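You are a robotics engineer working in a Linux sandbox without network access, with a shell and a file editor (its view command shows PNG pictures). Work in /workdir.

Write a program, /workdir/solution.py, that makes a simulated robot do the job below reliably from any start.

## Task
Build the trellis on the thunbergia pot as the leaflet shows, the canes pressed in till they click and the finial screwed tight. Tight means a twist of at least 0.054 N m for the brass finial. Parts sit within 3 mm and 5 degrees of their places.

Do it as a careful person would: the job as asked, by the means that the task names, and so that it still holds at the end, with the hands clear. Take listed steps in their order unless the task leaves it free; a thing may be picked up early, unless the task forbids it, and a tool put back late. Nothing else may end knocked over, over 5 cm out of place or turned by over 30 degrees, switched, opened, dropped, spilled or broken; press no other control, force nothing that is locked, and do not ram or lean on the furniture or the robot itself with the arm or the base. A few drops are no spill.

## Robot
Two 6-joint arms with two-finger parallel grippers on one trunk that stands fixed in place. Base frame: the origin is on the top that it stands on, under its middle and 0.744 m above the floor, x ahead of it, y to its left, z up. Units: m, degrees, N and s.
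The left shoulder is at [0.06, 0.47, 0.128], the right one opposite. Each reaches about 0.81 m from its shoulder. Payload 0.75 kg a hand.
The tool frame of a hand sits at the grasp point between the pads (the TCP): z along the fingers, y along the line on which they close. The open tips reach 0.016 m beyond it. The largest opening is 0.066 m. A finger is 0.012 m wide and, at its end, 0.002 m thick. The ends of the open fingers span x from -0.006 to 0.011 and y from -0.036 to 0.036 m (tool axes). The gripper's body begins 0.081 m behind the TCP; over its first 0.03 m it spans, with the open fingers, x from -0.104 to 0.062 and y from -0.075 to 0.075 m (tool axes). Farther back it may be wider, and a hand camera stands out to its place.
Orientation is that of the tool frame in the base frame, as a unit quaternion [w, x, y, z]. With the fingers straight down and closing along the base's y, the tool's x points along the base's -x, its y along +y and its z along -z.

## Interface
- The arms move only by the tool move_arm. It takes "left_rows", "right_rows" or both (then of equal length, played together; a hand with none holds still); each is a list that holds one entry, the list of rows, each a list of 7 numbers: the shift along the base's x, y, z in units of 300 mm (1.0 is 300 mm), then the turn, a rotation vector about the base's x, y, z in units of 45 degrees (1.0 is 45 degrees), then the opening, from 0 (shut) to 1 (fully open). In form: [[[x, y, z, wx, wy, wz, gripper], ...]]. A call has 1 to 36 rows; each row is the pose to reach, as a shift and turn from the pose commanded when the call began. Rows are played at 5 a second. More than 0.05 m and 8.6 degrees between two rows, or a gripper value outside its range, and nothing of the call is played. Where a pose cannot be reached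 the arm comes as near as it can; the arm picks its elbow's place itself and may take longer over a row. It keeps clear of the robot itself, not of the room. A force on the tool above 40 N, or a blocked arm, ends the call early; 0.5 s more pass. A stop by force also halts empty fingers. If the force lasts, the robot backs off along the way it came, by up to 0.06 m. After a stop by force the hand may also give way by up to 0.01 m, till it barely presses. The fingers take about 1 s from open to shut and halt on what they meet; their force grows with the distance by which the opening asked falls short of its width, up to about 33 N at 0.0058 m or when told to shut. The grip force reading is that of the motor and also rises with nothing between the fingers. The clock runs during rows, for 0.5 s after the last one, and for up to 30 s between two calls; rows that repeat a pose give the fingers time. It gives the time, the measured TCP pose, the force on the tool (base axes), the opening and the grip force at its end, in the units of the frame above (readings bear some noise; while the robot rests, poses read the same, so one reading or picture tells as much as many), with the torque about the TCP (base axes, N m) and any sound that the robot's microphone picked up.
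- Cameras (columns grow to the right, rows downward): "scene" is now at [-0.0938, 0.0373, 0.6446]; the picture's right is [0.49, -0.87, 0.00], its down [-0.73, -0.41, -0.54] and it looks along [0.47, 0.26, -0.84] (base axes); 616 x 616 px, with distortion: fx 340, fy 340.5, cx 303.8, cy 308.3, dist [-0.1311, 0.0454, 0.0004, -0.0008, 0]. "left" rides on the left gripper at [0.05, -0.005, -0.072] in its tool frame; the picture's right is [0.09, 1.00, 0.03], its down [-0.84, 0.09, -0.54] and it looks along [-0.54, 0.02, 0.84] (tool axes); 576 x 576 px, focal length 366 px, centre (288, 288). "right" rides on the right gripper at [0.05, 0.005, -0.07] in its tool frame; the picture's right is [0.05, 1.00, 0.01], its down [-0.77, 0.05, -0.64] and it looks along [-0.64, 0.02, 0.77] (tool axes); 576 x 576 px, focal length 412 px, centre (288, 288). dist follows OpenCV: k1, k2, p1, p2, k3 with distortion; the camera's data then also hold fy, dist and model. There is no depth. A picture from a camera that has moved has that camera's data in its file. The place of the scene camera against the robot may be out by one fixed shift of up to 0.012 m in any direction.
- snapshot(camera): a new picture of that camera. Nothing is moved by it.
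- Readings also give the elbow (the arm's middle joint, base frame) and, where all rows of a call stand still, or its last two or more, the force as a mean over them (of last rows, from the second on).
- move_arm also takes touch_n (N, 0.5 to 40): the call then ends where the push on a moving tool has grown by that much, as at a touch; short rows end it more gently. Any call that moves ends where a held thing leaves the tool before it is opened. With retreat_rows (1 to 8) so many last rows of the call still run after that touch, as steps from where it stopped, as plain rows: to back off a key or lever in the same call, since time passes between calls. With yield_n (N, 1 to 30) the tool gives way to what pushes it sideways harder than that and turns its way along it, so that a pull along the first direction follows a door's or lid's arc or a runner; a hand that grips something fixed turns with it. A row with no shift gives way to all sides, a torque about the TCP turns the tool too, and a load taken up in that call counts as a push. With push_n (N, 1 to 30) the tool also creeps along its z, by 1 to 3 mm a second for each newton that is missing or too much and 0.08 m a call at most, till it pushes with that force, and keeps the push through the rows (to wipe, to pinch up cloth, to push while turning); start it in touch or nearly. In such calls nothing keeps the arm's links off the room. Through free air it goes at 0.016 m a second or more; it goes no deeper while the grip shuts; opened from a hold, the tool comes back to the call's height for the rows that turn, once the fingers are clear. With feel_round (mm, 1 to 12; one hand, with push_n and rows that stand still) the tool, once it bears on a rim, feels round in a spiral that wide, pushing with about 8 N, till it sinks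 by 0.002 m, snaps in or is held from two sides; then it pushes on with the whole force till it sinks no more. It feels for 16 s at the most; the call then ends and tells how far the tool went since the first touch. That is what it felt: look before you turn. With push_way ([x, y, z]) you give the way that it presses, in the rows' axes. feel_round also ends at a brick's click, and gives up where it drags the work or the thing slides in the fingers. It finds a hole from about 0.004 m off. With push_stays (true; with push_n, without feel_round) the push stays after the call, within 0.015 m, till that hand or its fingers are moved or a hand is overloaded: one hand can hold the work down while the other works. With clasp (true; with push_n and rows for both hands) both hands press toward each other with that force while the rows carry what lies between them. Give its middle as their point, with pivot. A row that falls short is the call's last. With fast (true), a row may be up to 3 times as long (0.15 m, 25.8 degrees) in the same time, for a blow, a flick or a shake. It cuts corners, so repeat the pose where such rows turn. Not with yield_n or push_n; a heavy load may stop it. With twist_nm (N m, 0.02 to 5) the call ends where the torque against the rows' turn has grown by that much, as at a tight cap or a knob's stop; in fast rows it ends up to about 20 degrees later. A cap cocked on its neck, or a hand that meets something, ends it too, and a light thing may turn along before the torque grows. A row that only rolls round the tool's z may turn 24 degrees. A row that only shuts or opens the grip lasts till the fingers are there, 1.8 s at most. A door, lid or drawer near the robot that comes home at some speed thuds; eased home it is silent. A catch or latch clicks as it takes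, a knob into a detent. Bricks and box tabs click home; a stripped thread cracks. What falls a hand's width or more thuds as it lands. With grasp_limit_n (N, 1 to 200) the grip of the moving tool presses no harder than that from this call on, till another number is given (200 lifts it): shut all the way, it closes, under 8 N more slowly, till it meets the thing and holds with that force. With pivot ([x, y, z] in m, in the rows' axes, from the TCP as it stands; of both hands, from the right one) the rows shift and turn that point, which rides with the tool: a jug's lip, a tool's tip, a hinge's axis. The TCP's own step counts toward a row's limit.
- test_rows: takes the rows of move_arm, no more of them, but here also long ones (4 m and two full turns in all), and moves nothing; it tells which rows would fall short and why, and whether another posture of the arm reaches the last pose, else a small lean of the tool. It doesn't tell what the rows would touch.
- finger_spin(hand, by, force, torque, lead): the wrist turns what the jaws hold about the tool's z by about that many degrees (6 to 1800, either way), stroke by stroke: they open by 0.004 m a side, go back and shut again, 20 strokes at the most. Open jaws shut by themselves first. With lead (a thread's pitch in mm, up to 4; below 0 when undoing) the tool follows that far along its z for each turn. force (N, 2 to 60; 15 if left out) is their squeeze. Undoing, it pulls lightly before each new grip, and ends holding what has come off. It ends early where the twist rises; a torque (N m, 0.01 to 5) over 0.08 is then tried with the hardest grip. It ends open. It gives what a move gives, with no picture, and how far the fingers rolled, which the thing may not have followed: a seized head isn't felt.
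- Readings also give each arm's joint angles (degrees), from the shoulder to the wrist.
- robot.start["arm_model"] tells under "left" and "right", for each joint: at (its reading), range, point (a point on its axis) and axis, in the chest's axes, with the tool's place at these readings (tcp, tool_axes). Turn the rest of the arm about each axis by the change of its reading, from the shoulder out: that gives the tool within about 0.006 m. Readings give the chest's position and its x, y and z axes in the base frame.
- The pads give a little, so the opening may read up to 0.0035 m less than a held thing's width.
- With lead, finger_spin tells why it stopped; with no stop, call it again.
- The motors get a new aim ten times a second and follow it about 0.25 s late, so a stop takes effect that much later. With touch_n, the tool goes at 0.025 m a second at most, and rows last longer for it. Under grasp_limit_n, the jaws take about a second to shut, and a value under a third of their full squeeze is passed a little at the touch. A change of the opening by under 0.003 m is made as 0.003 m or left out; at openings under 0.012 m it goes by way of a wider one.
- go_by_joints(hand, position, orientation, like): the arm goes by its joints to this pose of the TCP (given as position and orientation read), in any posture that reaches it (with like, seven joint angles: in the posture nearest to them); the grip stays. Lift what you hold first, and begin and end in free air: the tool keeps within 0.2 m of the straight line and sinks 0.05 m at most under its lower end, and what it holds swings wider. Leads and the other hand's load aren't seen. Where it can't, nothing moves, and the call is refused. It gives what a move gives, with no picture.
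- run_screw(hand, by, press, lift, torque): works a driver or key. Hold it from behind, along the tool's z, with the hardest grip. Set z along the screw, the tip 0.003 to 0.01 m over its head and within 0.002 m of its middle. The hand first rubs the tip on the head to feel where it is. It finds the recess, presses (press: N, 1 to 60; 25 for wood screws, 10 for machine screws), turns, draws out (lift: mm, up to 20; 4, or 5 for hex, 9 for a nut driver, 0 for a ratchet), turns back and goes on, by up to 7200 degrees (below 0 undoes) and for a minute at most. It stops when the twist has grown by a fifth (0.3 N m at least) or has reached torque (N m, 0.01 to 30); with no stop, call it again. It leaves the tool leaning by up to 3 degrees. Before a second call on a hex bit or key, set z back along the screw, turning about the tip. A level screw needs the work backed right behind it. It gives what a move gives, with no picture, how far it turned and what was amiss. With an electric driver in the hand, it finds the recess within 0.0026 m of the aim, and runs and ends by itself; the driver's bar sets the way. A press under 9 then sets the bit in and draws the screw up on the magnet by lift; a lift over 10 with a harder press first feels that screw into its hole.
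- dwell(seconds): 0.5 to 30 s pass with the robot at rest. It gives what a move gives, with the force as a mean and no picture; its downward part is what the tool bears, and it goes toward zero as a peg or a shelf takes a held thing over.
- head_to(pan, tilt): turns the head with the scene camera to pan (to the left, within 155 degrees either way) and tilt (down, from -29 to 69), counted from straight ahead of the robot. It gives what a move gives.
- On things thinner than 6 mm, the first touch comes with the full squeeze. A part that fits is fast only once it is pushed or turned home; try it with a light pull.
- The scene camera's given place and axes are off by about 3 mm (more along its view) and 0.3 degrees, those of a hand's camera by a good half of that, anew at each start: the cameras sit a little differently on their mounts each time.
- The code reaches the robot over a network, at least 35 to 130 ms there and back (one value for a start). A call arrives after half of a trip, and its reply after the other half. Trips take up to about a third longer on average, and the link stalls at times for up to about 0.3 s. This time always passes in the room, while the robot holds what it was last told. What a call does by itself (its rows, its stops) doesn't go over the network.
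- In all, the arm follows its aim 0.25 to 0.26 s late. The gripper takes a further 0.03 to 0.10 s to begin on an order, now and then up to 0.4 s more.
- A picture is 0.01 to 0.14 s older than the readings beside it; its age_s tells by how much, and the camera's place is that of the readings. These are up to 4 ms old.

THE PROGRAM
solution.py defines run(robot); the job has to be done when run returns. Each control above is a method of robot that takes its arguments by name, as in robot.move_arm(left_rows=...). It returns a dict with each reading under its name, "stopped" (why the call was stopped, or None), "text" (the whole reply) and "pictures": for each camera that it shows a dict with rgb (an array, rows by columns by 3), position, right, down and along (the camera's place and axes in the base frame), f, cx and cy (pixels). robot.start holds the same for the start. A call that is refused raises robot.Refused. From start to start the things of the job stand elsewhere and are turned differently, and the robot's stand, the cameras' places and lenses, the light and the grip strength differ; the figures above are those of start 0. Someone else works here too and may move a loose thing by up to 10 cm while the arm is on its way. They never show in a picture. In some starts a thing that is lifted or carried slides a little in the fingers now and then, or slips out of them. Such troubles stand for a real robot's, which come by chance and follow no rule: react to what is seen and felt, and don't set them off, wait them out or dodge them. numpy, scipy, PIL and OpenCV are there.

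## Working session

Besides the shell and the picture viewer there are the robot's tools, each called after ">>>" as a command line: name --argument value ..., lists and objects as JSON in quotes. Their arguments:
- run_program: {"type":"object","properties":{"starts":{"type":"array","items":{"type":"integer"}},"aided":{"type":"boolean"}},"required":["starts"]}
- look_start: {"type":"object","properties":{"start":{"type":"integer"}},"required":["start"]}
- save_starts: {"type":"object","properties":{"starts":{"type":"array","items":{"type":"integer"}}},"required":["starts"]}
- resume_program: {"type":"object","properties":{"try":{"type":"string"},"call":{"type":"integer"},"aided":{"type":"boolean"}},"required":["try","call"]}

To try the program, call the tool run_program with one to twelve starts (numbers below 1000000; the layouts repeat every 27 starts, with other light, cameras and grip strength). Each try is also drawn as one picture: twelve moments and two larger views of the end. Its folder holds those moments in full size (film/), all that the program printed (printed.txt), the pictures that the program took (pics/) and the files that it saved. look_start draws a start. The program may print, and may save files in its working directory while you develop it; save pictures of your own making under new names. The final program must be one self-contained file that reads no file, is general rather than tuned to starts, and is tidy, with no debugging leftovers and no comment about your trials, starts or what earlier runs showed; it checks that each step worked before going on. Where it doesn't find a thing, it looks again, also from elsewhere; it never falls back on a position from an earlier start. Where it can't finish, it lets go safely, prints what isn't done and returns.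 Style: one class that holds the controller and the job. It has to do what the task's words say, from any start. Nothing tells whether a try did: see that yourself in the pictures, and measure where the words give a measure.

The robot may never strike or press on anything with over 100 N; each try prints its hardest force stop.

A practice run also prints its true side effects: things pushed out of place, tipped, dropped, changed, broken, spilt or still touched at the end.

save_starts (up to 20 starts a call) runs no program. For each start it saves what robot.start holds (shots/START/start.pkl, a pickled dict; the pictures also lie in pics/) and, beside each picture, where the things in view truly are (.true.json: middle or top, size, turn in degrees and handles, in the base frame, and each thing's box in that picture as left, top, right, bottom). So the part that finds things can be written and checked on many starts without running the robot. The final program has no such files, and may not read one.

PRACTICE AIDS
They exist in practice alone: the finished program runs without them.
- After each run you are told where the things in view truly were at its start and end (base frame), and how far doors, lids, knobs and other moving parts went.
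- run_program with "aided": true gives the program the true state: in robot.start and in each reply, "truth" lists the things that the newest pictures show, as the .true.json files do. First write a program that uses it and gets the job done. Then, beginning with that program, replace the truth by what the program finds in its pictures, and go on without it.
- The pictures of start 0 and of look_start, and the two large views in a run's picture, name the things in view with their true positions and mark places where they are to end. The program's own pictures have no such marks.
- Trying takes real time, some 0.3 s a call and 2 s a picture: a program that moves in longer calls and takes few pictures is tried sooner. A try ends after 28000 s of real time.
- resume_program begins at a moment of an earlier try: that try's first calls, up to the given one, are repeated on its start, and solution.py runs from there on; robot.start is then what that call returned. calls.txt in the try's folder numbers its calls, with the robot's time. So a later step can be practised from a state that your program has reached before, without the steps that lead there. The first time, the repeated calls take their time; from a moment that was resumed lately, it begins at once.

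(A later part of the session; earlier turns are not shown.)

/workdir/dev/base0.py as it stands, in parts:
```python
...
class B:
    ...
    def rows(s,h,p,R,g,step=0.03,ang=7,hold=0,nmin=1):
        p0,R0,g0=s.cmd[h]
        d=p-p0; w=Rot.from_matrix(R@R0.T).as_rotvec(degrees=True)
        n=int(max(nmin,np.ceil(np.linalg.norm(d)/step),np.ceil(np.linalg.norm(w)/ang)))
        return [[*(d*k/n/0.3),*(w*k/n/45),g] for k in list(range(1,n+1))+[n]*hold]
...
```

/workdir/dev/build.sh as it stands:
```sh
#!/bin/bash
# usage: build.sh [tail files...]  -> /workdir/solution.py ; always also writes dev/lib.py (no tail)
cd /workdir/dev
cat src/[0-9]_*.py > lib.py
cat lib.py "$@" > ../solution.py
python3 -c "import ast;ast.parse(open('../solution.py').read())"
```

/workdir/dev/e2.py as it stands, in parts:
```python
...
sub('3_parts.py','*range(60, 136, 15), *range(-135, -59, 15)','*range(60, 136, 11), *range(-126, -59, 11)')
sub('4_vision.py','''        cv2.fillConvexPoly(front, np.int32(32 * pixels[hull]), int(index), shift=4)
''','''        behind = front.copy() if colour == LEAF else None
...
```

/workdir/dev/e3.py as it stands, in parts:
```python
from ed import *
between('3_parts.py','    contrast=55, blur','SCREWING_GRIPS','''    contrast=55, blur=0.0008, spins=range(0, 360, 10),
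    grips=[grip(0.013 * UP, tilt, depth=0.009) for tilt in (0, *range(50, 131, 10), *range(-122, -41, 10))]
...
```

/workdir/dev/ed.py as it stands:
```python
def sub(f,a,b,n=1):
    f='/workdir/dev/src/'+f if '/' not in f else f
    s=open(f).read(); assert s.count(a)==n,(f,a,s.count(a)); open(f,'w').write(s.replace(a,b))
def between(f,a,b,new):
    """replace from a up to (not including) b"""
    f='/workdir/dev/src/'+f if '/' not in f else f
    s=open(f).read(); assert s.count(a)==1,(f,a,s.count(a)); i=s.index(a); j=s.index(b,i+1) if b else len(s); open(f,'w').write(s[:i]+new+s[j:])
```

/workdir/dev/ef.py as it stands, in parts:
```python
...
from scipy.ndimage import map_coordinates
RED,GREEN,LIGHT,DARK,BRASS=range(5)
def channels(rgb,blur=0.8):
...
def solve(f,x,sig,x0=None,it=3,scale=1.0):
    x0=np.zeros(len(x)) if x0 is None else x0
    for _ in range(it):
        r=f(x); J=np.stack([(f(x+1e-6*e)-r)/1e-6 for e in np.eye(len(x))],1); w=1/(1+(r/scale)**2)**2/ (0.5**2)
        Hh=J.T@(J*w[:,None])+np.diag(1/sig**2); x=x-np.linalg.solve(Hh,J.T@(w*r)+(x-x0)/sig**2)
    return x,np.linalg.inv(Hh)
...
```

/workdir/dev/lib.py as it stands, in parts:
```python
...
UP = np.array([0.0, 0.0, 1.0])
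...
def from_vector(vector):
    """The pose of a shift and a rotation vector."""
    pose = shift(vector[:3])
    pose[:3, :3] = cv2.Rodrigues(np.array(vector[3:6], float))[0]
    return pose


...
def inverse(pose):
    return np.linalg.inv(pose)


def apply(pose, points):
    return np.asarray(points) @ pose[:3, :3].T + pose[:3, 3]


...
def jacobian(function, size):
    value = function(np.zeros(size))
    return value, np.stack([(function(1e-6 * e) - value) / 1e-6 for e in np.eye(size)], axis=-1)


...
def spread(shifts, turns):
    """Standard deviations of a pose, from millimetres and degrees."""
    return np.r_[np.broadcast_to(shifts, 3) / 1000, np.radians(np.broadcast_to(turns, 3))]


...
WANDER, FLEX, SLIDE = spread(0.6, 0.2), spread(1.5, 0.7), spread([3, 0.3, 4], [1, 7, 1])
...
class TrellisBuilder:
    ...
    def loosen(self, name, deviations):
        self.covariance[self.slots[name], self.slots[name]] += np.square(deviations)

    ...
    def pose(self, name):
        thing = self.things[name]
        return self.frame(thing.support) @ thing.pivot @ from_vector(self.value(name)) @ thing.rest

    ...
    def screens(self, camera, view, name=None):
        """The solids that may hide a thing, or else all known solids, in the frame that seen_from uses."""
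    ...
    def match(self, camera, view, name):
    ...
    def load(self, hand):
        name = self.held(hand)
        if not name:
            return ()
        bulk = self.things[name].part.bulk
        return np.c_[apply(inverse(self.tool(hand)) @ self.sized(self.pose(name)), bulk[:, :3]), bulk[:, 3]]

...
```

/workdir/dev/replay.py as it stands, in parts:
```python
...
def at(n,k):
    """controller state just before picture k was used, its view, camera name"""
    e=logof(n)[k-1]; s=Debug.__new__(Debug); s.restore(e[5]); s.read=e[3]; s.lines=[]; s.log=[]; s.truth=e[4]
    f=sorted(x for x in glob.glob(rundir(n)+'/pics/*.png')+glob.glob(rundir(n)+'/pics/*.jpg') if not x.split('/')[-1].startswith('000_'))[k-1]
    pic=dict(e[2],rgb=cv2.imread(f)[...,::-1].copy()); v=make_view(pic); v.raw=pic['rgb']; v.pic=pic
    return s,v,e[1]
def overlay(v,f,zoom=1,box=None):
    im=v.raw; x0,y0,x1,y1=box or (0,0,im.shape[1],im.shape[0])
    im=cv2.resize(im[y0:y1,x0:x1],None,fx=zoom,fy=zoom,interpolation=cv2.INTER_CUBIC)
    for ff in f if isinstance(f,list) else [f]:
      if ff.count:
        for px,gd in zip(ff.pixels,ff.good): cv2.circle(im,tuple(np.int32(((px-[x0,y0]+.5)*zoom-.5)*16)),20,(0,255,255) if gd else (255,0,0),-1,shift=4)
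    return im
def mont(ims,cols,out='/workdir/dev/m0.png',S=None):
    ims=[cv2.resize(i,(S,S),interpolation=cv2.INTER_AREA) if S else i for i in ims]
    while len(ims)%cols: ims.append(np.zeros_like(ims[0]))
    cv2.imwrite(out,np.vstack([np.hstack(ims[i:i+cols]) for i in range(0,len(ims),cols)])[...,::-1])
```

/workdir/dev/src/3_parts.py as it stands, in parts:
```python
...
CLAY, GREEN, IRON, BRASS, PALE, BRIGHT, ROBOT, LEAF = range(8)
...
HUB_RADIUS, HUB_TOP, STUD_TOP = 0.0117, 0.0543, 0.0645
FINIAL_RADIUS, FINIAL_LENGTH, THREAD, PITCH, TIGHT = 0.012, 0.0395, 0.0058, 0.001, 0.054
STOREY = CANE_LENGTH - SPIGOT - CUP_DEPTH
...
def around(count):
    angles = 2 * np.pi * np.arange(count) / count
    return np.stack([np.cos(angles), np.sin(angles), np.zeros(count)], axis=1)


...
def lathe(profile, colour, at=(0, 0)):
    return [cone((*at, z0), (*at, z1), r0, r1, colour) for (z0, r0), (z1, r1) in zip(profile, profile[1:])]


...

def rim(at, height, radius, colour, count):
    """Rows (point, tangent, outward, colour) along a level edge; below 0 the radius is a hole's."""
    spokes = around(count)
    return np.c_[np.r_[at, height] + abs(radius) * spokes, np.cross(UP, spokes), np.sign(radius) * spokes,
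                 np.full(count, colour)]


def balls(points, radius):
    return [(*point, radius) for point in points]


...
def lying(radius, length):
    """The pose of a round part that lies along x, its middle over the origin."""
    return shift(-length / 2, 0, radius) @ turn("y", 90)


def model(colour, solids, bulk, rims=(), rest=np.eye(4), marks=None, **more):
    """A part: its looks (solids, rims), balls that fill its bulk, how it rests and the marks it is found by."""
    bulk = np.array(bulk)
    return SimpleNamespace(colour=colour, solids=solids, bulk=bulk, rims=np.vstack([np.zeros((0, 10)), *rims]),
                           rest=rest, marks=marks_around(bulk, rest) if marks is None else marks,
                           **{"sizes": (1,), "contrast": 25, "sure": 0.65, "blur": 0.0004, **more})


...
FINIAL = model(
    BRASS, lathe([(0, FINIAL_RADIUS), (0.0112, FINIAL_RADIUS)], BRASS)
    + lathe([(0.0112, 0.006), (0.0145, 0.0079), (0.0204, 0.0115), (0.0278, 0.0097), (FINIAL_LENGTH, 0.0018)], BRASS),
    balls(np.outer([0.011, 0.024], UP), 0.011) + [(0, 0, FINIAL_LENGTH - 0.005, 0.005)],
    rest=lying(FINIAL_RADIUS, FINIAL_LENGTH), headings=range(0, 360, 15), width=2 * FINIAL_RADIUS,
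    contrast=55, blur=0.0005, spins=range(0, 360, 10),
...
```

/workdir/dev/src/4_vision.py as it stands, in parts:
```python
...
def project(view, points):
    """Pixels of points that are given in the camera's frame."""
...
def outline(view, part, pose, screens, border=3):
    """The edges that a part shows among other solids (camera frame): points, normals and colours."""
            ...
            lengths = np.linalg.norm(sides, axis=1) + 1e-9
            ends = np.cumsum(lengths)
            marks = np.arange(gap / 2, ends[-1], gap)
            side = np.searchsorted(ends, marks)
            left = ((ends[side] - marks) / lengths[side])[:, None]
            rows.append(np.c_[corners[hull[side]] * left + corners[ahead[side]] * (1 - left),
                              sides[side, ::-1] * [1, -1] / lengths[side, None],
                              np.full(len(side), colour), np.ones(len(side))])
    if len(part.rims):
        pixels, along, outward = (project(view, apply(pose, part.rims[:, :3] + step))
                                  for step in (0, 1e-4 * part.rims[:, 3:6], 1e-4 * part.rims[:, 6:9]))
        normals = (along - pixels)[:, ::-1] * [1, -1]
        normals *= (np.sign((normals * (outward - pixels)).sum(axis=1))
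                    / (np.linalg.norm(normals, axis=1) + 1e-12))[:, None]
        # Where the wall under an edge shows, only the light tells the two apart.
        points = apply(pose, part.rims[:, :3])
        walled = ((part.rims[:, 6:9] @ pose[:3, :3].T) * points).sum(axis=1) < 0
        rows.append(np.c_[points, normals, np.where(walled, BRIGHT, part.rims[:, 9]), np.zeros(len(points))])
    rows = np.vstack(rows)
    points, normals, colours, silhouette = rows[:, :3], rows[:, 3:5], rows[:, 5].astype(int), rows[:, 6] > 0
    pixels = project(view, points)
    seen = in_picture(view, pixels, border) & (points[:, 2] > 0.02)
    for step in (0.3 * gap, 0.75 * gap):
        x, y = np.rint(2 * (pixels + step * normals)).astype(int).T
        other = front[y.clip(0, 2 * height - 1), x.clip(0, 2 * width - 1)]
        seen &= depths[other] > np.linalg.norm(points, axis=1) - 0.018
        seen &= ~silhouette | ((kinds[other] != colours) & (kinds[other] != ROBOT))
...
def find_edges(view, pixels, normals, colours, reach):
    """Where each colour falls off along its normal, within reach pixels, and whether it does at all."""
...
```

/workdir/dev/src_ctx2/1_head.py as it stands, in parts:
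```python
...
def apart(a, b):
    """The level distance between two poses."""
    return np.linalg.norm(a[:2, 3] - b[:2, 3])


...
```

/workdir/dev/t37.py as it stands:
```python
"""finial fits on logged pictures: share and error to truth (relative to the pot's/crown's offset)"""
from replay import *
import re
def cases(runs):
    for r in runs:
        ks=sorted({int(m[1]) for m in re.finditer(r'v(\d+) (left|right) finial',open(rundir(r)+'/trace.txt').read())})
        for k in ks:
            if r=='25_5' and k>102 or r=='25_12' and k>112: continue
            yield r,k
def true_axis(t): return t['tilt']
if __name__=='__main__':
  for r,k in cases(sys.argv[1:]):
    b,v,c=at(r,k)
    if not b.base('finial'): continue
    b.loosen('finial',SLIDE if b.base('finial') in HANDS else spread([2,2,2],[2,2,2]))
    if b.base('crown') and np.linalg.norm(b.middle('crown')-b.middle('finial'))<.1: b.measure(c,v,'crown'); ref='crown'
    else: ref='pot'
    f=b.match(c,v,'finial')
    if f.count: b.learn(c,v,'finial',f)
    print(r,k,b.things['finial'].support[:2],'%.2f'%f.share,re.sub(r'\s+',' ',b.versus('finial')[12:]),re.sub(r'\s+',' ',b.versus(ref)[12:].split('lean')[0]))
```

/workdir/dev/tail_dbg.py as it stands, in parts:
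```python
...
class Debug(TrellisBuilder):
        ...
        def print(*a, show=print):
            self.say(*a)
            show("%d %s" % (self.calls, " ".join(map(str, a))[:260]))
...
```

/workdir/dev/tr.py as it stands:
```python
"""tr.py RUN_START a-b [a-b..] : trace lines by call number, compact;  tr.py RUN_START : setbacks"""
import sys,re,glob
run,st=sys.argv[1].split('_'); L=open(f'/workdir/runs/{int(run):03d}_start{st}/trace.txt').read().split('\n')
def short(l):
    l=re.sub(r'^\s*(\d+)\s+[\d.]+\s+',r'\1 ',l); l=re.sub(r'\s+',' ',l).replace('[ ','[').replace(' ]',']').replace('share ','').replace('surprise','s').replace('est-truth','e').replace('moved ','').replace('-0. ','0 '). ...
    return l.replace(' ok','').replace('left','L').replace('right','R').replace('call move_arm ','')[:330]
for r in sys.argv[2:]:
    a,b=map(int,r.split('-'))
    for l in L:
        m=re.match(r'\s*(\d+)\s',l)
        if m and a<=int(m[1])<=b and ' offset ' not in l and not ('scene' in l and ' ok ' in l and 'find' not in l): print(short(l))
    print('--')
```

```bash
cd /workdir/dev && cat > t41.py <<'E'
from replay import *
ims=[]
for r,k in eval(sys.argv[1]):
    b,v,c=at(r,k); name='finial'
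    b.loosen(name,spread([2,2,0],[0,0,2]) if b.things[name].support=='table' else SLIDE)
    f=b.match(c,v,name); px=project(v,apply(f.pose,np.vstack([s[0] for s in FINIAL.solids])))
    m=(px.min(0)+px.max(0))/2; h=int(max(np.ptp(px,axis=0).max()/2+15,30)); H=v.raw.shape[0]
    x,y=np.clip(m.astype(int),h,H-h); S=330
    im=cv2.resize(overlay(v,f,S/(2*h),(x-h,y-h,x+h,y+h)),(S,S)); cv2.putText(im,'%s %d %.2f'%(r,k,f.share),(5,S-8),0,.5,(255,255,0),2); ims.append(im)
mont(ims,4)
E
python3 t41.py "[('24_0',86),('24_0',87),('24_0',89),('24_0',114),('25_12',97),('25_12',99),('25_5',98),('25_5',99),('25_5',101),('25_20',94),('25_20',96),('25_20',98)]"
```

```text
(no output)
```

View /workdir/dev/m0.png

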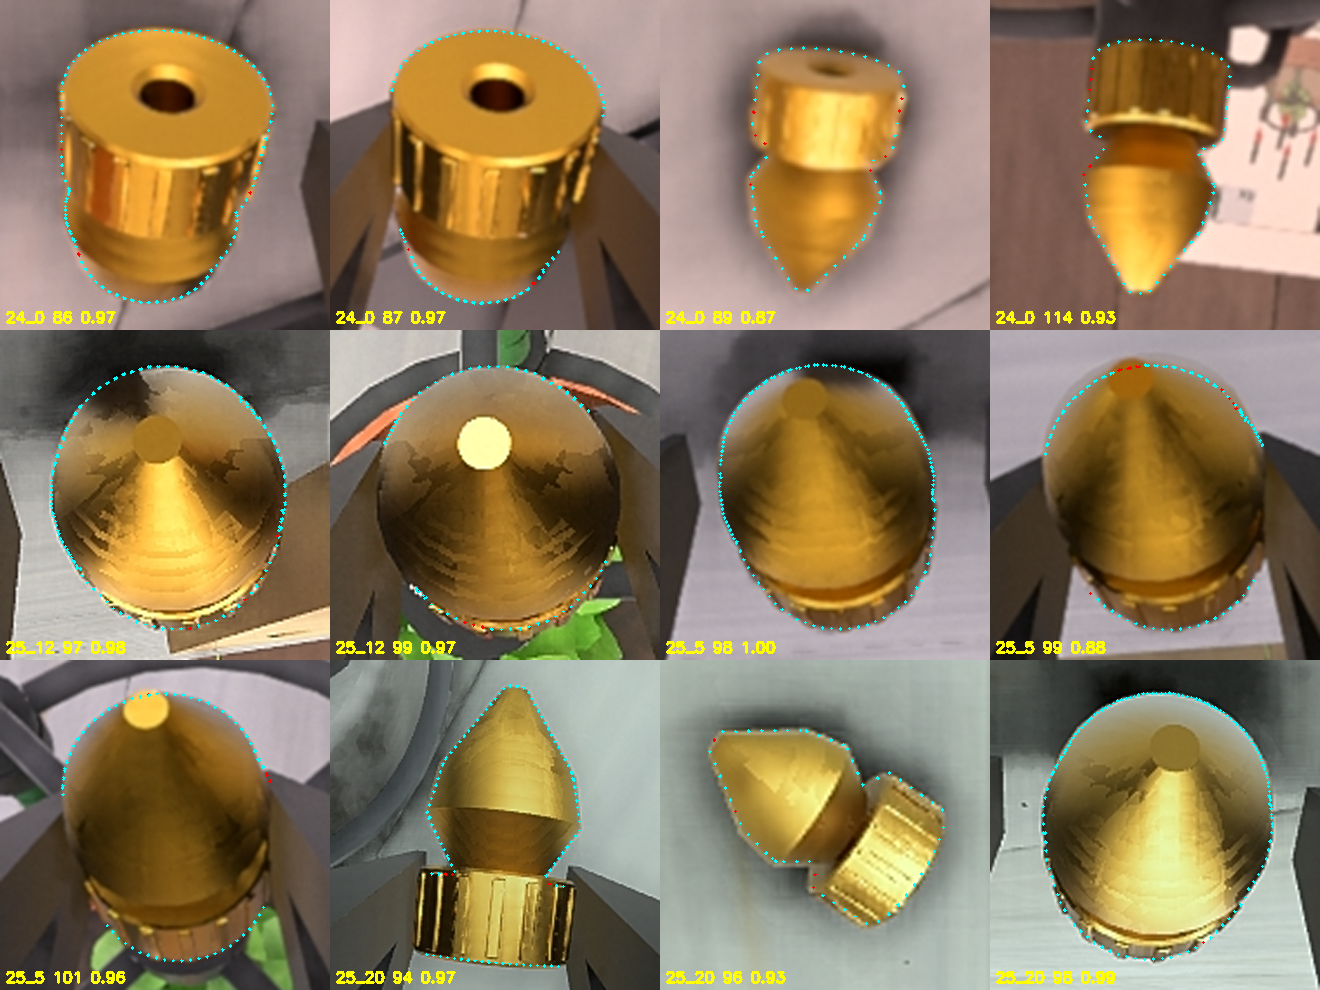

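```bash
cd /workdir/dev && cat > t42.py <<'E'
"""joint fit of the finial's profile"""
from replay import *
from scipy.optimize import least_squares
import json
# sizes from truth
S=[]
for d in glob.glob('/workdir/shots/*/pics/*scene*.true.json'):
    t=json.load(open(d)); t=t if isinstance(t,list) else t.get('things',t)
    g={x['name']:x for x in t}
    if 'brass finial' in g and 'cane block' in g: S.append([g['cane block']['size'][1]/.22,g['thunbergia pot']['size'][0]/.177,*g['brass finial']['size'][1:]])
S=np.array(S); sc=S[:,:2].mean(1); print(len(S),(S[:,0]/S[:,1]).mean(),'diam',(S[:,2]/sc).mean()*1e3,'len',(S[:,3]/sc).mean()*1e3)
cases=[('24_0',k) for k in (84,85,86,87,88,89,114)]+[('25_20',k) for k in (85,86,88,91,92,93,94,96,97,98)]+[('25_12',k) for k in (95,96,97)]+[('25_5',k) for k in (96,97,98)]
def solids(p):
    p=np.array(p)/1e3
    return lathe([(0,p[0]),(p[1],p[0])],BRASS)+lathe([(p[1],p[2]),(p[3],p[4]),(0.027,p[5]),(0.033,p[6]),(0.0395,p[7])],BRASS)
p=np.array([12,11.2,6,19.5,11.5,9.7,6.2,1.8])
B=[]
for r,k in cases:
    b,v,c=at(r,k)
    if not b.base('finial'): continue
    b.loosen('finial',spread([2,2,1],[1,1,2]) if b.things['finial'].support=='table' else SLIDE); B.append((b,v,c,r,k))
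for it in range(4):
    FINIAL.solids=solids(p); H=np.eye(8)*1e-2; g=np.zeros(8); sh=[]
    for b,v,c,r,k in B:
        f=b.match(c,v,'finial'); sh.append(f.share)
        if f.share<.8: continue
        pts,nr,col=outline(v,FINIAL,f.pose,b.screens(c,v,'finial'))
        goal,found=find_edges(v,project(v,apply(f.pose,pts)),nr,col,3)
        z=pts[:,2]*1e3; rad=np.hypot(*pts[:,:2].T)*1e3; way=pts[:,:2]/rad[:,None]
        base=(z<p[1]+.01)&(rad>10)
        def res(x):
            q=p+x[7:]*1e3
            zs=lambda q:[q[1],q[3],27,33,39.5]; rs=lambda q:[q[2],q[4],q[5],q[6],q[7]]
            z2=np.where(base,z*q[1]/p[1],np.interp(z,zs(p),zs(q))); r2=rad+np.where(base,q[0]-p[0],np.interp(z,zs(p),rs(q))-np.interp(z,zs(p),rs(p)))
            return ((project(v,apply(f.pose@from_vector(x[:6]),np.c_[way*r2[:,None],z2/1e3]))-goal)*nr).sum(1)+x[6]
        m,J=jacobian(res,15); w=found/(1+(m/1.)**2)*min(2.5,150/len(m)); A=(J.T*w)@J+np.diag([1,1,1,1,1,1,1/.3**2]+[0]*8); a=(J.T*w)@m
        K=A[7:,:7]@np.linalg.inv(A[:7,:7]); H+=(A[7:,7:]-K@A[:7,7:])/1e6; g+=(a[7:]-K@a[:7])/1e3
    p=p-np.linalg.solve(H,g); print(p,np.mean(sh).round(3))
print(np.sqrt(np.diag(np.linalg.inv(H))))
E
python3 t42.py
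```

```text
32 0.9945435098560738 diam 24.037255338253612 len 39.93652753000912
[12.03 11.37  6.2  19.86 11.52  9.97  6.3   1.55] 0.918
[12.03 11.38  6.25 20.07 11.53 10.15  6.37  1.56] 0.937
[12.03 11.42  6.25 20.15 11.54 10.21  6.35  1.57] 0.947
[12.04 11.42  6.23 20.16 11.55 10.25  6.33  1.57] 0.942
[0.04 0.08 0.13 0.08 0.04 0.05 0.07 0.09]
```

```bash
cd /workdir/dev && python3 - <<'E'
s=open('t42.py').read()
s=s.replace("(0.027,p[5]),(0.033,p[6]),(0.0395,p[7])","(0.024,p[5]),(0.028,p[6]),(0.033,p[7]),(0.0399,p[8])").replace("p=np.array([12,11.2,6,19.5,11.5,9.7,6.2,1.8])","p=np.array([12,11.4,6.2,20,11.5,11.1,9.6,6.5,1.6])")
s=s.replace("np.eye(8)","np.eye(9)").replace("np.zeros(8)","np.zeros(9)").replace("[q[1],q[3],27,33,39.5]","[q[1],q[3],24,28,33,39.9]").replace("q[6],q[7]]","q[6],q[7],q[8]]").replace("jacobian(res,15)","jacobian(res,16)").replace("[0]*8","[0]*9")
open('t42.py','w').write(s)
E
python3 t42.py
```

```text
32 0.9945435098560738 diam 24.037255338253612 len 39.93652753000912
[12.08 11.47  6.18 20.09 11.58 11.08  9.75  6.48  1.44] 0.93
[12.14 11.52  6.22 20.22 11.64 11.09  9.91  6.57  1.5 ] 0.94
[12.19 11.57  6.26 20.28 11.68 11.09 10.03  6.66  1.61] 0.95
[12.23 11.56  6.32 20.36 11.71 11.13 10.12  6.76  1.73] 0.941
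[0.04 0.09 0.12 0.08 0.04 0.05 0.05 0.07 0.09]
```

```bash
cd /workdir/dev && python3 - <<'E'
s=open('t42.py').read()
s=s.replace("(0.0399,p[8])","(p[9],p[8])").replace("6.5,1.6])","6.5,1.7,39.7])").replace("np.eye(9)*1e-2","np.diag([1e6]+[1e-2]*7+[1e6,1e-2])").replace("np.zeros(9)","np.zeros(10)").replace("33,39.9]","33,q[9]]").replace("res,16","res,17").replace("[0]*9","[0]*10").replace("range(4)","range(5)")
open('t42.py','w').write(s)
E
python3 t42.py; cat > t43.py <<'E'
from replay import *
b,v,c=at('25_20',94); b.loosen('finial',SLIDE); f=b.match(c,v,'finial')
px=project(v,apply(f.pose,np.vstack([s[0] for s in FINIAL.solids]))); m=(px.min(0)+px.max(0))/2; h=int(np.ptp(px,axis=0).max()/2+8); x,y=m.astype(int)
print(f.pose.round(3),b.scale,h)
mont([overlay(v,f,4,(x-h,y-h,x+h,y+h))],1)
E
python3 t43.py
```

```text
32 0.9945435098560738 diam 24.037255338253612 len 39.93652753000912
[12.   11.42  6.18 19.96 11.5  10.97  9.63  6.32  1.7  39.3 ] 0.93
[12.   11.48  6.22 19.98 11.51 10.91  9.65  6.27  1.7  39.23] 0.926
[12.   11.51  6.29 20.01 11.51 10.89  9.71  6.31  1.7  39.26] 0.939
[12.   11.58  6.36 20.07 11.52 10.88  9.77  6.33  1.7  39.32] 0.94
[12.   11.6   6.39 20.11 11.51 10.88  9.83  6.36  1.7  39.39] 0.948
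[0.   0.1  0.12 0.09 0.03 0.03 0.04 0.07 0.   0.09]
[[-0.05 -0.99  0.09 -0.  ]
 [-0.1  -0.09 -0.99 -0.  ]
 [ 0.99 -0.06 -0.09  0.09]
 [ 0.    0.    0.    1.  ]] 0.9863314253638874 88
```

View /workdir/dev/m0.png

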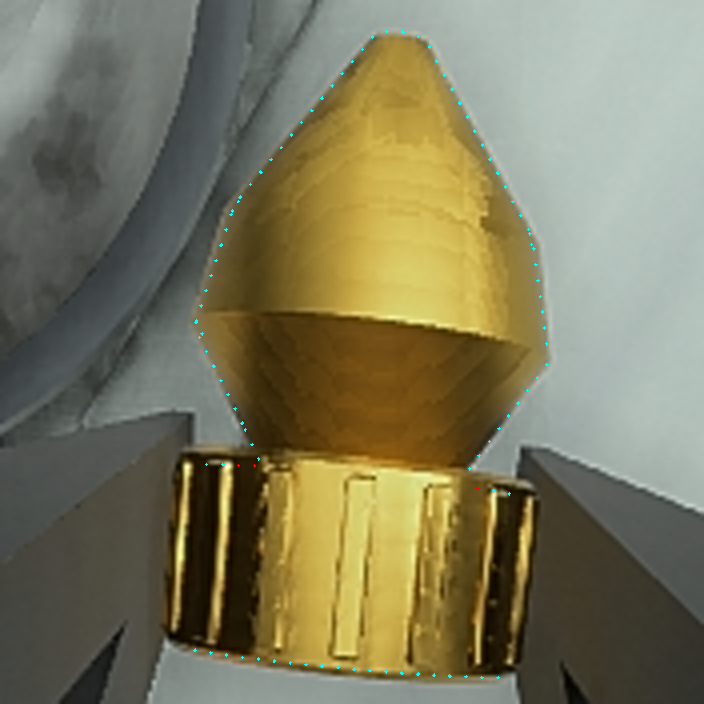

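```bash
cd /workdir/dev && python3 t37.py 24_0 25_12 25_20 25_5 > before.txt; python3 - <<'E'
from ed import *
sub('3_parts.py','FINIAL_RADIUS, FINIAL_LENGTH, THREAD, PITCH, TIGHT = 0.012, 0.0395,','FINIAL_RADIUS, FINIAL_LENGTH, THREAD, PITCH, TIGHT = 0.012, 0.0399,')
between('3_parts.py','    BRASS, lathe([(0, FINIAL_RADIUS), (0.0112','    rest=lying(FINIAL','''    BRASS, lathe([(0, FINIAL_RADIUS), (0.0119, FINIAL_RADIUS)], BRASS)
    + lathe([(0.0119, 0.0069), (0.0203, 0.01165), (0.028, 0.0101), (FINIAL_LENGTH, 0.0017)], BRASS),
    balls(np.outer([0.011, 0.024], UP), 0.011) + [(0, 0, FINIAL_LENGTH - 0.005, 0.005)],
    [rim((0, 0), FINIAL_LENGTH, 0.0017, BRASS, 24), rim((0, 0), 0.0016, -0.0032, BRASS, 20, face=-1)],
''')
between('3_parts.py','def rim(','def balls','''def rim(at, height, radius, colour, count, face=1):
    """Rows (point, tangent, outward, colour, face) along the edge of an upper or lower face; holes have radii below 0."""
    spokes = around(count)
    return np.c_[np.r_[at, height] + abs(radius) * spokes, np.cross(UP, spokes), np.sign(radius) * spokes,
                 np.tile([colour, face], (count, 1))]


''')
sub('3_parts.py','np.zeros((0, 10))','np.zeros((0, 11))')
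between('4_vision.py','    if len(part.rims):','    rows = np.vstack(rows)','''    rims = part.rims[part.rims[:, 10] * (inverse(pose)[2, 3] - part.rims[:, 2]) > 0]
    if len(rims):
        pixels, along, outward = (project(view, apply(pose, rims[:, :3] + step))
                                  for step in (0, 1e-4 * rims[:, 3:6], 1e-4 * rims[:, 6:9]))
        normals = (along - pixels)[:, ::-1] * [1, -1]
        normals *= (np.sign((normals * (outward - pixels)).sum(axis=1))
                    / (np.linalg.norm(normals, axis=1) + 1e-12))[:, None]
        # Where the wall under an edge shows, only the light tells the two apart.
        points = apply(pose, rims[:, :3])
        walled = ((rims[:, 6:9] @ pose[:3, :3].T) * points).sum(axis=1) < 0
        distinct = np.linalg.norm(pixels - np.roll(pixels, 1, axis=0), axis=1) > 0.7
        rows.append(np.c_[points, normals, np.where(walled, BRIGHT, rims[:, 9]), np.zeros(len(points))][distinct])
''')
E
./build.sh tail_dbg.py; python3 t37.py 24_0 25_12 25_20 25_5 > after.txt; paste -d'|' <(cut -d']' -f1,2 before.txt | sed 's/ \[[^]]*$//') <(cut -d' ' -f4- after.txt) | grep -v '24_0 10[0-9]\|25_20 11[0-9]\|25_20 12\|25_12 1[01][6-9]'
```

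```text
24_0 85 ta 0.99 [ 1.9 -1.6 0.5] lean 91.9/90|0.86 [ 2. -1.5 0.1] lean 89.1/90 [ 4.2 -1.4 -0.6] 
24_0 86 ta 0.97 [ 1.5 -1.8 1. ] lean 90.9/90|0.94 [ 2. -1.3 0.1] lean 87.3/90 [ 4.2 -1.4 -0.6] 
24_0 87 le 0.97 [ 2.7 -2.1 1.3] lean 91.4/91|0.95 [ 3.2 -1.5 0.4] lean 86.2/91 [ 4.1 -1.4 -0.2] 
24_0 88 le 0.97 [ 3.2 -2.3 -0. ] lean 91.9/90|0.91 [ 3.1 -0.9 -1.5] lean 85.2/90 [ 4.1 -1.4 -0.2] 
24_0 90 ta 0.97 [ 2.8 0.3 -1.2] lean 89.9/90|0.98 [ 2.9 -1. -1.5] lean 89.0/90 [ 4. -1.4 -0.2] 
24_0 97 ta 0.93 [ 3.1 -2.4 -2.7] lean 88.7/90|0.93 [ 3.1 -2.6 -3.4] lean 90.0/90 [ 3.1 -1.5 -0.2] 
24_0 98 ta 0.92 [ 3.7 -2. -0.8] lean 89.5/90|0.94 [ 3.5 -1.8 -1.1] lean 88.9/90 [ 3. -1.5 -0.2] 
24_0 99 le 0.96 [ 3.3 -1.5 -1.7] lean 85.6/90|1.00 [ 3.3 -1.6 -2.2] lean 86.4/90 [ 3. -1.5 -0.2] 
24_0 110 cr 0.95 [ 4.3 -0.3 1.5] lean 1.8/0|0.95 [ 4.5 -1.1 0.3] lean 1.4/0 [ 4.4 -1.6 -0.6] 
24_0 111 cr 0.99 [ 3.3 -1. 2.2] lean 0.7/0|0.97 [ 4. -1.3 0.7] lean 0.9/0 [ 4.4 -1.4 -0.7] 
24_0 112 cr 0.99 [ 4.4 -2.6 1.6] lean 2.0/0|0.96 [ 4.3 -1.5 0.1] lean 1.1/0 [ 4.2 -1.2 -0.7] 
24_0 113 cr 0.99 [ 5.1 -2.9 2.3] lean 2.5/0|0.96 [ 4.9 -1.7 0.5] lean 1.3/0 [ 4.6 -1.2 -0.7] 
24_0 114 cr 0.90 [ 4.1 -1.7 0.1] lean 2.3/0|0.91 [ 4.5 -2.1 -0.1] lean 0.6/0 [ 4.5 -1.8 -0.7] 
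25_12 96 ta 0.98 [-2.3 0.6 1.4] lean 89.0/90|0.90 [-1.6 0.5 1.5] lean 87.4/90 [-0.5 0.7 1.2] 
25_12 97 ta 0.99 [-2.6 0.8 1. ] lean 87.0/90|0.95 [-1.4 0.6 1. ] lean 88.9/90 [-0.4 0.6 1.1] 
25_12 98 ri 0.99 [-4. 0.9 1.2] lean 85.8/90|0.88 [0.1 0.6 0.1] lean 87.7/90 [-0.4 0.6 1.1] 
25_12 99 ri 1.00 [-0.9 1.1 4.3] lean 1.1/5|0.87 [-1. 1.2 1.9] lean 3.0/5 [-0.9 1.9 0.1] 
25_12 101 ri 0.48 [-1.6 -5.2 1.1] lean 3.5/4|0.61 [-1.6 -5. -1.3] lean 2.0/4 [-0.8 2.2 0.2] 
25_12 103 ri 0.88 [-2. 1.6 4.5] lean 2.6/2|0.77 [-2.1 1.9 2.8] lean 1.9/2 [-1.2 2.1 0.1] 
25_12 104 ri 1.00 [-1.6 0.8 4.8] lean 1.3/2|0.51 [ 1.7 -3.5 5.6] lean 5.9/2 [-1.1 2.1 0. ] 
25_12 110 cr 0.97 [-1.2 0.5 3.6] lean 1.9/0|0.98 [-0.5 1.8 0.8] lean 0.9/0 [-0.3 2. -0.1] 
25_12 111 cr 0.94 [-1.2 0.3 2.2] lean 3.0/0|0.92 [-0.6 1.6 0.8] lean 1.7/0 [-0.3 2. -0.1] 
25_12 112 cr 0.97 [-2.7 0.6 2.1] lean 3.5/0|0.97 [-1.7 1.6 0.8] lean 2.0/0 [-1.1 2.1 -0. ] 
25_20 86 ta 0.98 [-2.5 -1. -3. ] lean 92.4/90|0.88 [-2.4 -1.1 -3.3] lean 89.6/90 [-2.7 -3.9 -2.3] 
25_20 89 ta 0.98 [-2.5 -1.6 -3.2] lean 92.2/90|0.83 [-2.4 -1.6 -3.5] lean 89.1/90 [-2.7 -3.5 -2.3] 
25_20 92 ta 0.87 [-3.4 -3.6 -5.5] lean 93.0/90|0.96 [-3. -2.9 -4.6] lean 90.8/90 [-2.7 -3.4 -2.2] 
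25_20 93 ta 0.97 [-3.2 -2.6 -3.6] lean 90.7/90|0.95 [-3.3 -2.7 -4.7] lean 90.0/90 [-2.6 -3.4 -2.2] 
25_20 94 le 0.97 [-3.9 -2.9 -2.1] lean 92.2/90|0.98 [-4.1 -3.2 -4.5] lean 86.5/90 [-2.7 -3.4 -2.1] 
25_20 95 le 1.00 [-0.6 -4.8 2.7] lean 91.3/89|0.97 [-0.7 -5.2 0.1] lean 87.1/89 [-2.7 -3.4 -2. ] 
25_20 97 ta 1.00 [-0.7 -4.7 0.4] lean 89.5/90|0.98 [-0.6 -2.2 -0.4] lean 89.6/90 [-2.7 -3.4 -2. ] 
25_20 98 ta 0.99 [-0.9 -5.2 -0.1] lean 89.3/90|0.99 [-0.9 -3.7 -0.3] lean 89.2/90 [-2.6 -3.6 -1.9] 
25_20 99 le 0.84 [ 0.6 6.3 -2.7] lean 90.1/90|0.80 [-1.5 2.6 -0.2] lean 88.1/90 [-2.6 -3.5 -1.9] 
25_20 101 le 0.89 [ 0.3 -4.4 -6.5] lean 4.8/3|0.84 [-2.5 -5. -0.3] lean 2.9/3 [-3.1 -4.9 -1.9] 
25_20 103 le 0.75 [-3.1 -5.1 -1.9] lean 11.7/1|0.88 [-4.4 -5.8 -0.6] lean 1.3/1 [-4.1 -5.4 -2. ] 
25_20 104 le 0.81 [-2. -7.1 -5.4] lean 3.9/10|0.82 [-1.9 -6.2 -3.3] lean 1.6/10 [-4.1 -5.4 -2. ] 
25_20 105 le 0.84 [-0.8 -7. -3.7] lean 4.4/10|0.84 [-1.2 -5.5 -4.1] lean 0.5/10 [-3.1 -5.4 -2. ] 
25_20 107 le 0.81 [-1.8 -5.2 -5.1] lean 4.3/10|0.79 [-2. -4.8 -4.7] lean 3.0/10 [-3. -5.3 -2. ] 
25_20 108 le 0.87 [-1.7 -5.4 -5.5] lean 0.9/9|0.81 [-1.9 -5. -5.3] lean 1.5/9 [-3. -5.3 -2. ] 
25_20 109 le 0.71 [-0. -6. -7.2] lean 1.3/8|0.73 [ 0.3 -6.9 -6.5] lean 2.2/8 [-2.1 -6.3 -2. ] 
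25_5 97 ta 0.99 [4.9 3. 5. ] lean 88.9/90|0.98 [7.8 2.8 3.3] lean 89.9/90 [6.7 2. 3.7] 
25_5 98 ta 0.85 [6.2 3.2 5. ] lean 88.1/90|0.99 [6.4 3. 4.3] lean 89.9/90 [6.7 2.1 3.8] 
25_5 99 ri 0.88 [2. 3.6 7.7] lean 82.5/90|0.71 [11.7 2.3 2.3] lean 93.0/90 [6.7 2.1 3.9] 
25_5 100 ri 0.97 [6.3 1.9 9.7] lean 6.1/11|0.81 [5.8 3.1 7.3] lean 1.9/11 [6. 3.4 4. ] 
25_5 101 ri 0.97 [6.3 0.7 9.8] lean 4.5/10|0.76 [6.2 0.9 8.5] lean 4.3/10 [5.9 3.6 4.1] 
25_5 102 ri 0.99 [8. 1.9 9.5] lean 2.6/1|0.92 [7.7 2.6 7.1] lean 1.4/1 [7.8 3.6 3.1] 
```

```bash
cd /workdir/dev && python3 t41.py "[('24_0',85),('24_0',87),('25_20',86),('25_20',89),('25_12',96),('25_12',98),('25_5',99),('25_20',105)]"
```

```text
(no output)
```

View /workdir/dev/m0.png

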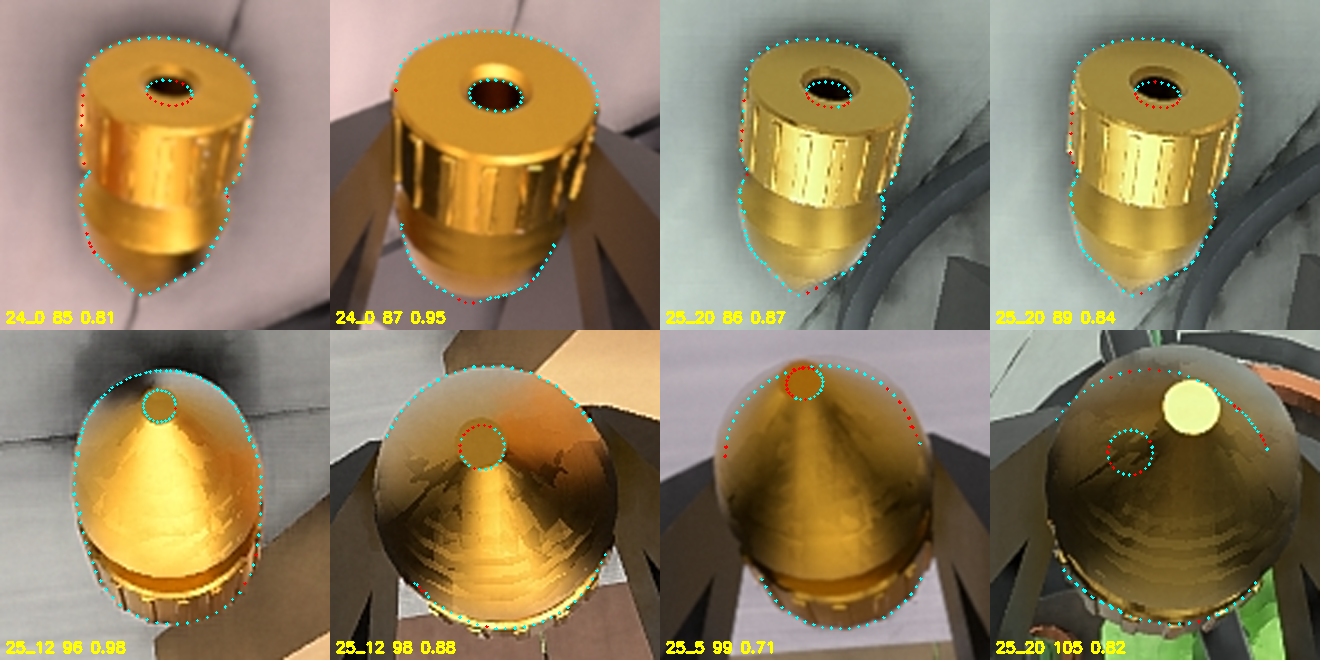

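```bash
cd /workdir/dev && grep -h "Setback" ../runs/025_start24/printed.txt ../runs/025_start5/printed.txt | cut -c1-150; cat > t44.py <<'E'
import pickle,sys,numpy as np
L=pickle.load(open(f'/workdir/runs/{sys.argv[1]}/log.pkl','rb'))
for e in L:
    c=pickle.loads(e[5])['calls']
    if int(sys.argv[2])<=c<=int(sys.argv[3]):
        print(c,e[0],e[1],e[3]['time'],[(h[0],e[3][h+'_position'],e[3][h+'_opening']) for h in ('left','right') if e[1] in (h,)],[(t['centre'],t['tilt']) for t in e[4] if 'cane' in t['name'] and t['tilt']>8])
E
```

```text
7 Setback with the first cane in the pot: the pot doesn't show where it was
176 Setback with the hoop on the canes: the left arm fell short of its aim
238 Setback with the second cane in the hoop: the cane 7 slipped out of the left hand
295 Setback with the third cane in the hoop: the hoop doesn't show where it was
356 Setback with the fourth cane in the hoop: the cane 7 doesn't show where it was
363 Setback with the fourth cane in the hoop: the cane 7 doesn't show where it was
370 Setback with the fourth cane in the hoop: the cane 7 doesn't show where it was
378 Setback with the fourth cane in the hoop: the cane 7 doesn't show where it was
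386 Setback with the fourth cane in the hoop: the cane 7 doesn't show where it was
393 Setback with the fourth cane in the hoop: the cane 7 doesn't show where it was
400 Setback with the fourth cane in the hoop: the cane 7 doesn't show where it was
6 Setback with the first cane in the pot: the pot doesn't show where it was
42 Setback with the first cane in the pot: the cane 3 didn't go in
293 Setback with the third cane in the hoop: the cane 4 slipped out of the left hand
377 Setback with the fourth cane in the hoop: the left arm fell short of its aim
447 Setback with the finial on the crown: the finial didn't go in
471 Setback with the finial on the crown: the finial doesn't show in the right hand
478 Setback with the finial on the crown: the crown doesn't show where it was
507 Setback with the finial on the crown: the crown isn't found
536 Setback with the finial on the crown: the crown isn't found
567 Setback with the finial on the crown: the crown isn't found
599 Setback with the finial on the crown: the crown isn't found
```

```bash
cd /workdir/dev && python3 t44.py 025_start24 228 245; python3 tr.py 25_24 232-238; sed -n '233,240p' ../runs/025_start24/calls.txt; python3 t44.py 025_start5 280 298;  python3 tr.py 25_5 285-293; sed -n '286,295p' ../runs/025_start5/calls.txt; python3 t44.py 025_start24 280 400 | cut -c1-200 | awk 'NR%3==1'
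```

```text
229 54 left 399.5 [('l', [0.1409, 0.1825, 0.0818], 0.024)] []
233 55 left 404.6 [('l', [0.1191, 0.1654, 0.061], 0.024)] []
237 56 left 409.7 [('l', [0.1237, 0.1645, 0.1033], 0.0099)] []
243 57 scene 421.9 [] [([0.275, 0.081, -0.002], 90)]
233 v055 L cane 7 0.87 n 131 s 1.5 [0.7 0.4 0.1 0 -0.2 0.8] | e [4.3 -5.6 -0.6] lean 1.6/0
234 settle [0.2 -0.6 0.6]
235 opening 0.0 -> 9.9 33.4
237 v056 L cane 7 0.73 n 99 s 1.3 [-0.6 0.3 -1 0.4 0.3 0.3] | e [4 -5.5 -0.9] lean 1.6/1
237 travel L [434 36 257] tilt 29 q [44 29 48 13 80 -39]
238 {} STOPPED stopped in row 6 (L hand): the held thing L the tool; the commanded pose is now the measured one | F [0.5, 0.1, -1.9] op 0.0
238 Setback with the second cane in the hoop: the cane 7 slipped out of the L hand
238 RECOVER
--
233 404.7 s snapshot
234 406.3 s move_arm
235 407.7 s move_arm
236 409.7 s move_arm
237 409.8 s snapshot
238 412.1 s move_arm
239 413.3 s move_arm
240 415.1 s move_arm
283 67 left 516.7 [('l', [0.2814, -0.1055, 0.0875], 0.0251)] []
287 68 left 521.6 [('l', [0.3013, -0.1196, 0.0677], 0.0251)] []
292 69 left 527.6 [('l', [0.3011, -0.1259, 0.1105], 0.0104)] []
297 70 scene 543.2 [] [([0.154, 0.176, -0.003], 90)]
285 settle [-0.7 -2.7 -2] [-1.1 -0.2 0.2]
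287 v068 L cane 4 0.65 n 110 s 0.3 [-0.2 0.2 0 0.1 0.1 -0] | e [9.8 2.1 2.7] lean 0.4/0
289 settle [0.4 2 -1.3] [0.3 -0.8 -0.2]
290 opening 0.0 -> 10.4 26.1
292 v069 L cane 4 0.75 n 117 s 1.1 [0.6 -0.3 -1 -0.2 -0.3 -0.1] | e [9.7 1.9 2.1] lean 0.3/0
292 travel L [229 102 270] tilt 30 q [80 1 87 -30 84 71]
293 {} STOPPED stopped in row 21 (L hand): the held thing L the tool; the commanded pose is now the measured one | heard: thud F [-0.5, -1.5, 1.6] op 0.0
293 Setback with the third cane in the hoop: the cane 4 slipped out of the L hand
293 RECOVER
--
286 521.6 s move_arm
287 521.7 s snapshot
288 523.2 s move_arm
289 524.5 s move_arm
290 525.7 s move_arm
291 527.6 s move_arm
292 527.7 s snapshot
293 535.2 s move_arm
294 536.3 s move_arm
295 538.3 s move_arm
285 66 left 496.3 [('l', [0.2036, 0.0123, 0.0838], 0.024)] [([0.275, 0.081, -0.002], 90)]
295 69 left 512.7 [('l', [0.4213, 0.1321, 0.2514], 0.0096)] [([0.275, 0.081, -0.002], 90)]
304 72 left 532.0 [('l', [0.4204, 0.1351, 0.2408], 0.0096)] [([0.275, 0.081, -0.002], 90)]
313 75 left 544.3 [('l', [0.4213, 0.1352, 0.2603], 0.0298)] [([0.275, 0.081, -0.002], 90)]
334 78 left 582.2 [('l', [0.2587, 0.0686, 0.0143], 0.0246)] [([0.273, 0.084, -0.002], 90)]
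344 81 left 597.7 [('l', [0.3225, 0.1323, 0.236], 0.0099)] [([0.316, 0.105, 0.223], 29)]
361 84 scene 626.1 [] [([0.204, 0.139, -0.002], 90)]
370 87 left 647.8 [('l', [0.3113, 0.1145, 0.2515], 0.0237)] [([0.204, 0.139, -0.002], 90)]
383 90 scene 674.4 [] [([0.204, 0.139, -0.002], 90)]
393 93 left 696.9 [('l', [0.2984, 0.1116, 0.2495], 0.0237)] [([0.204, 0.139, -0.002], 90)]
```

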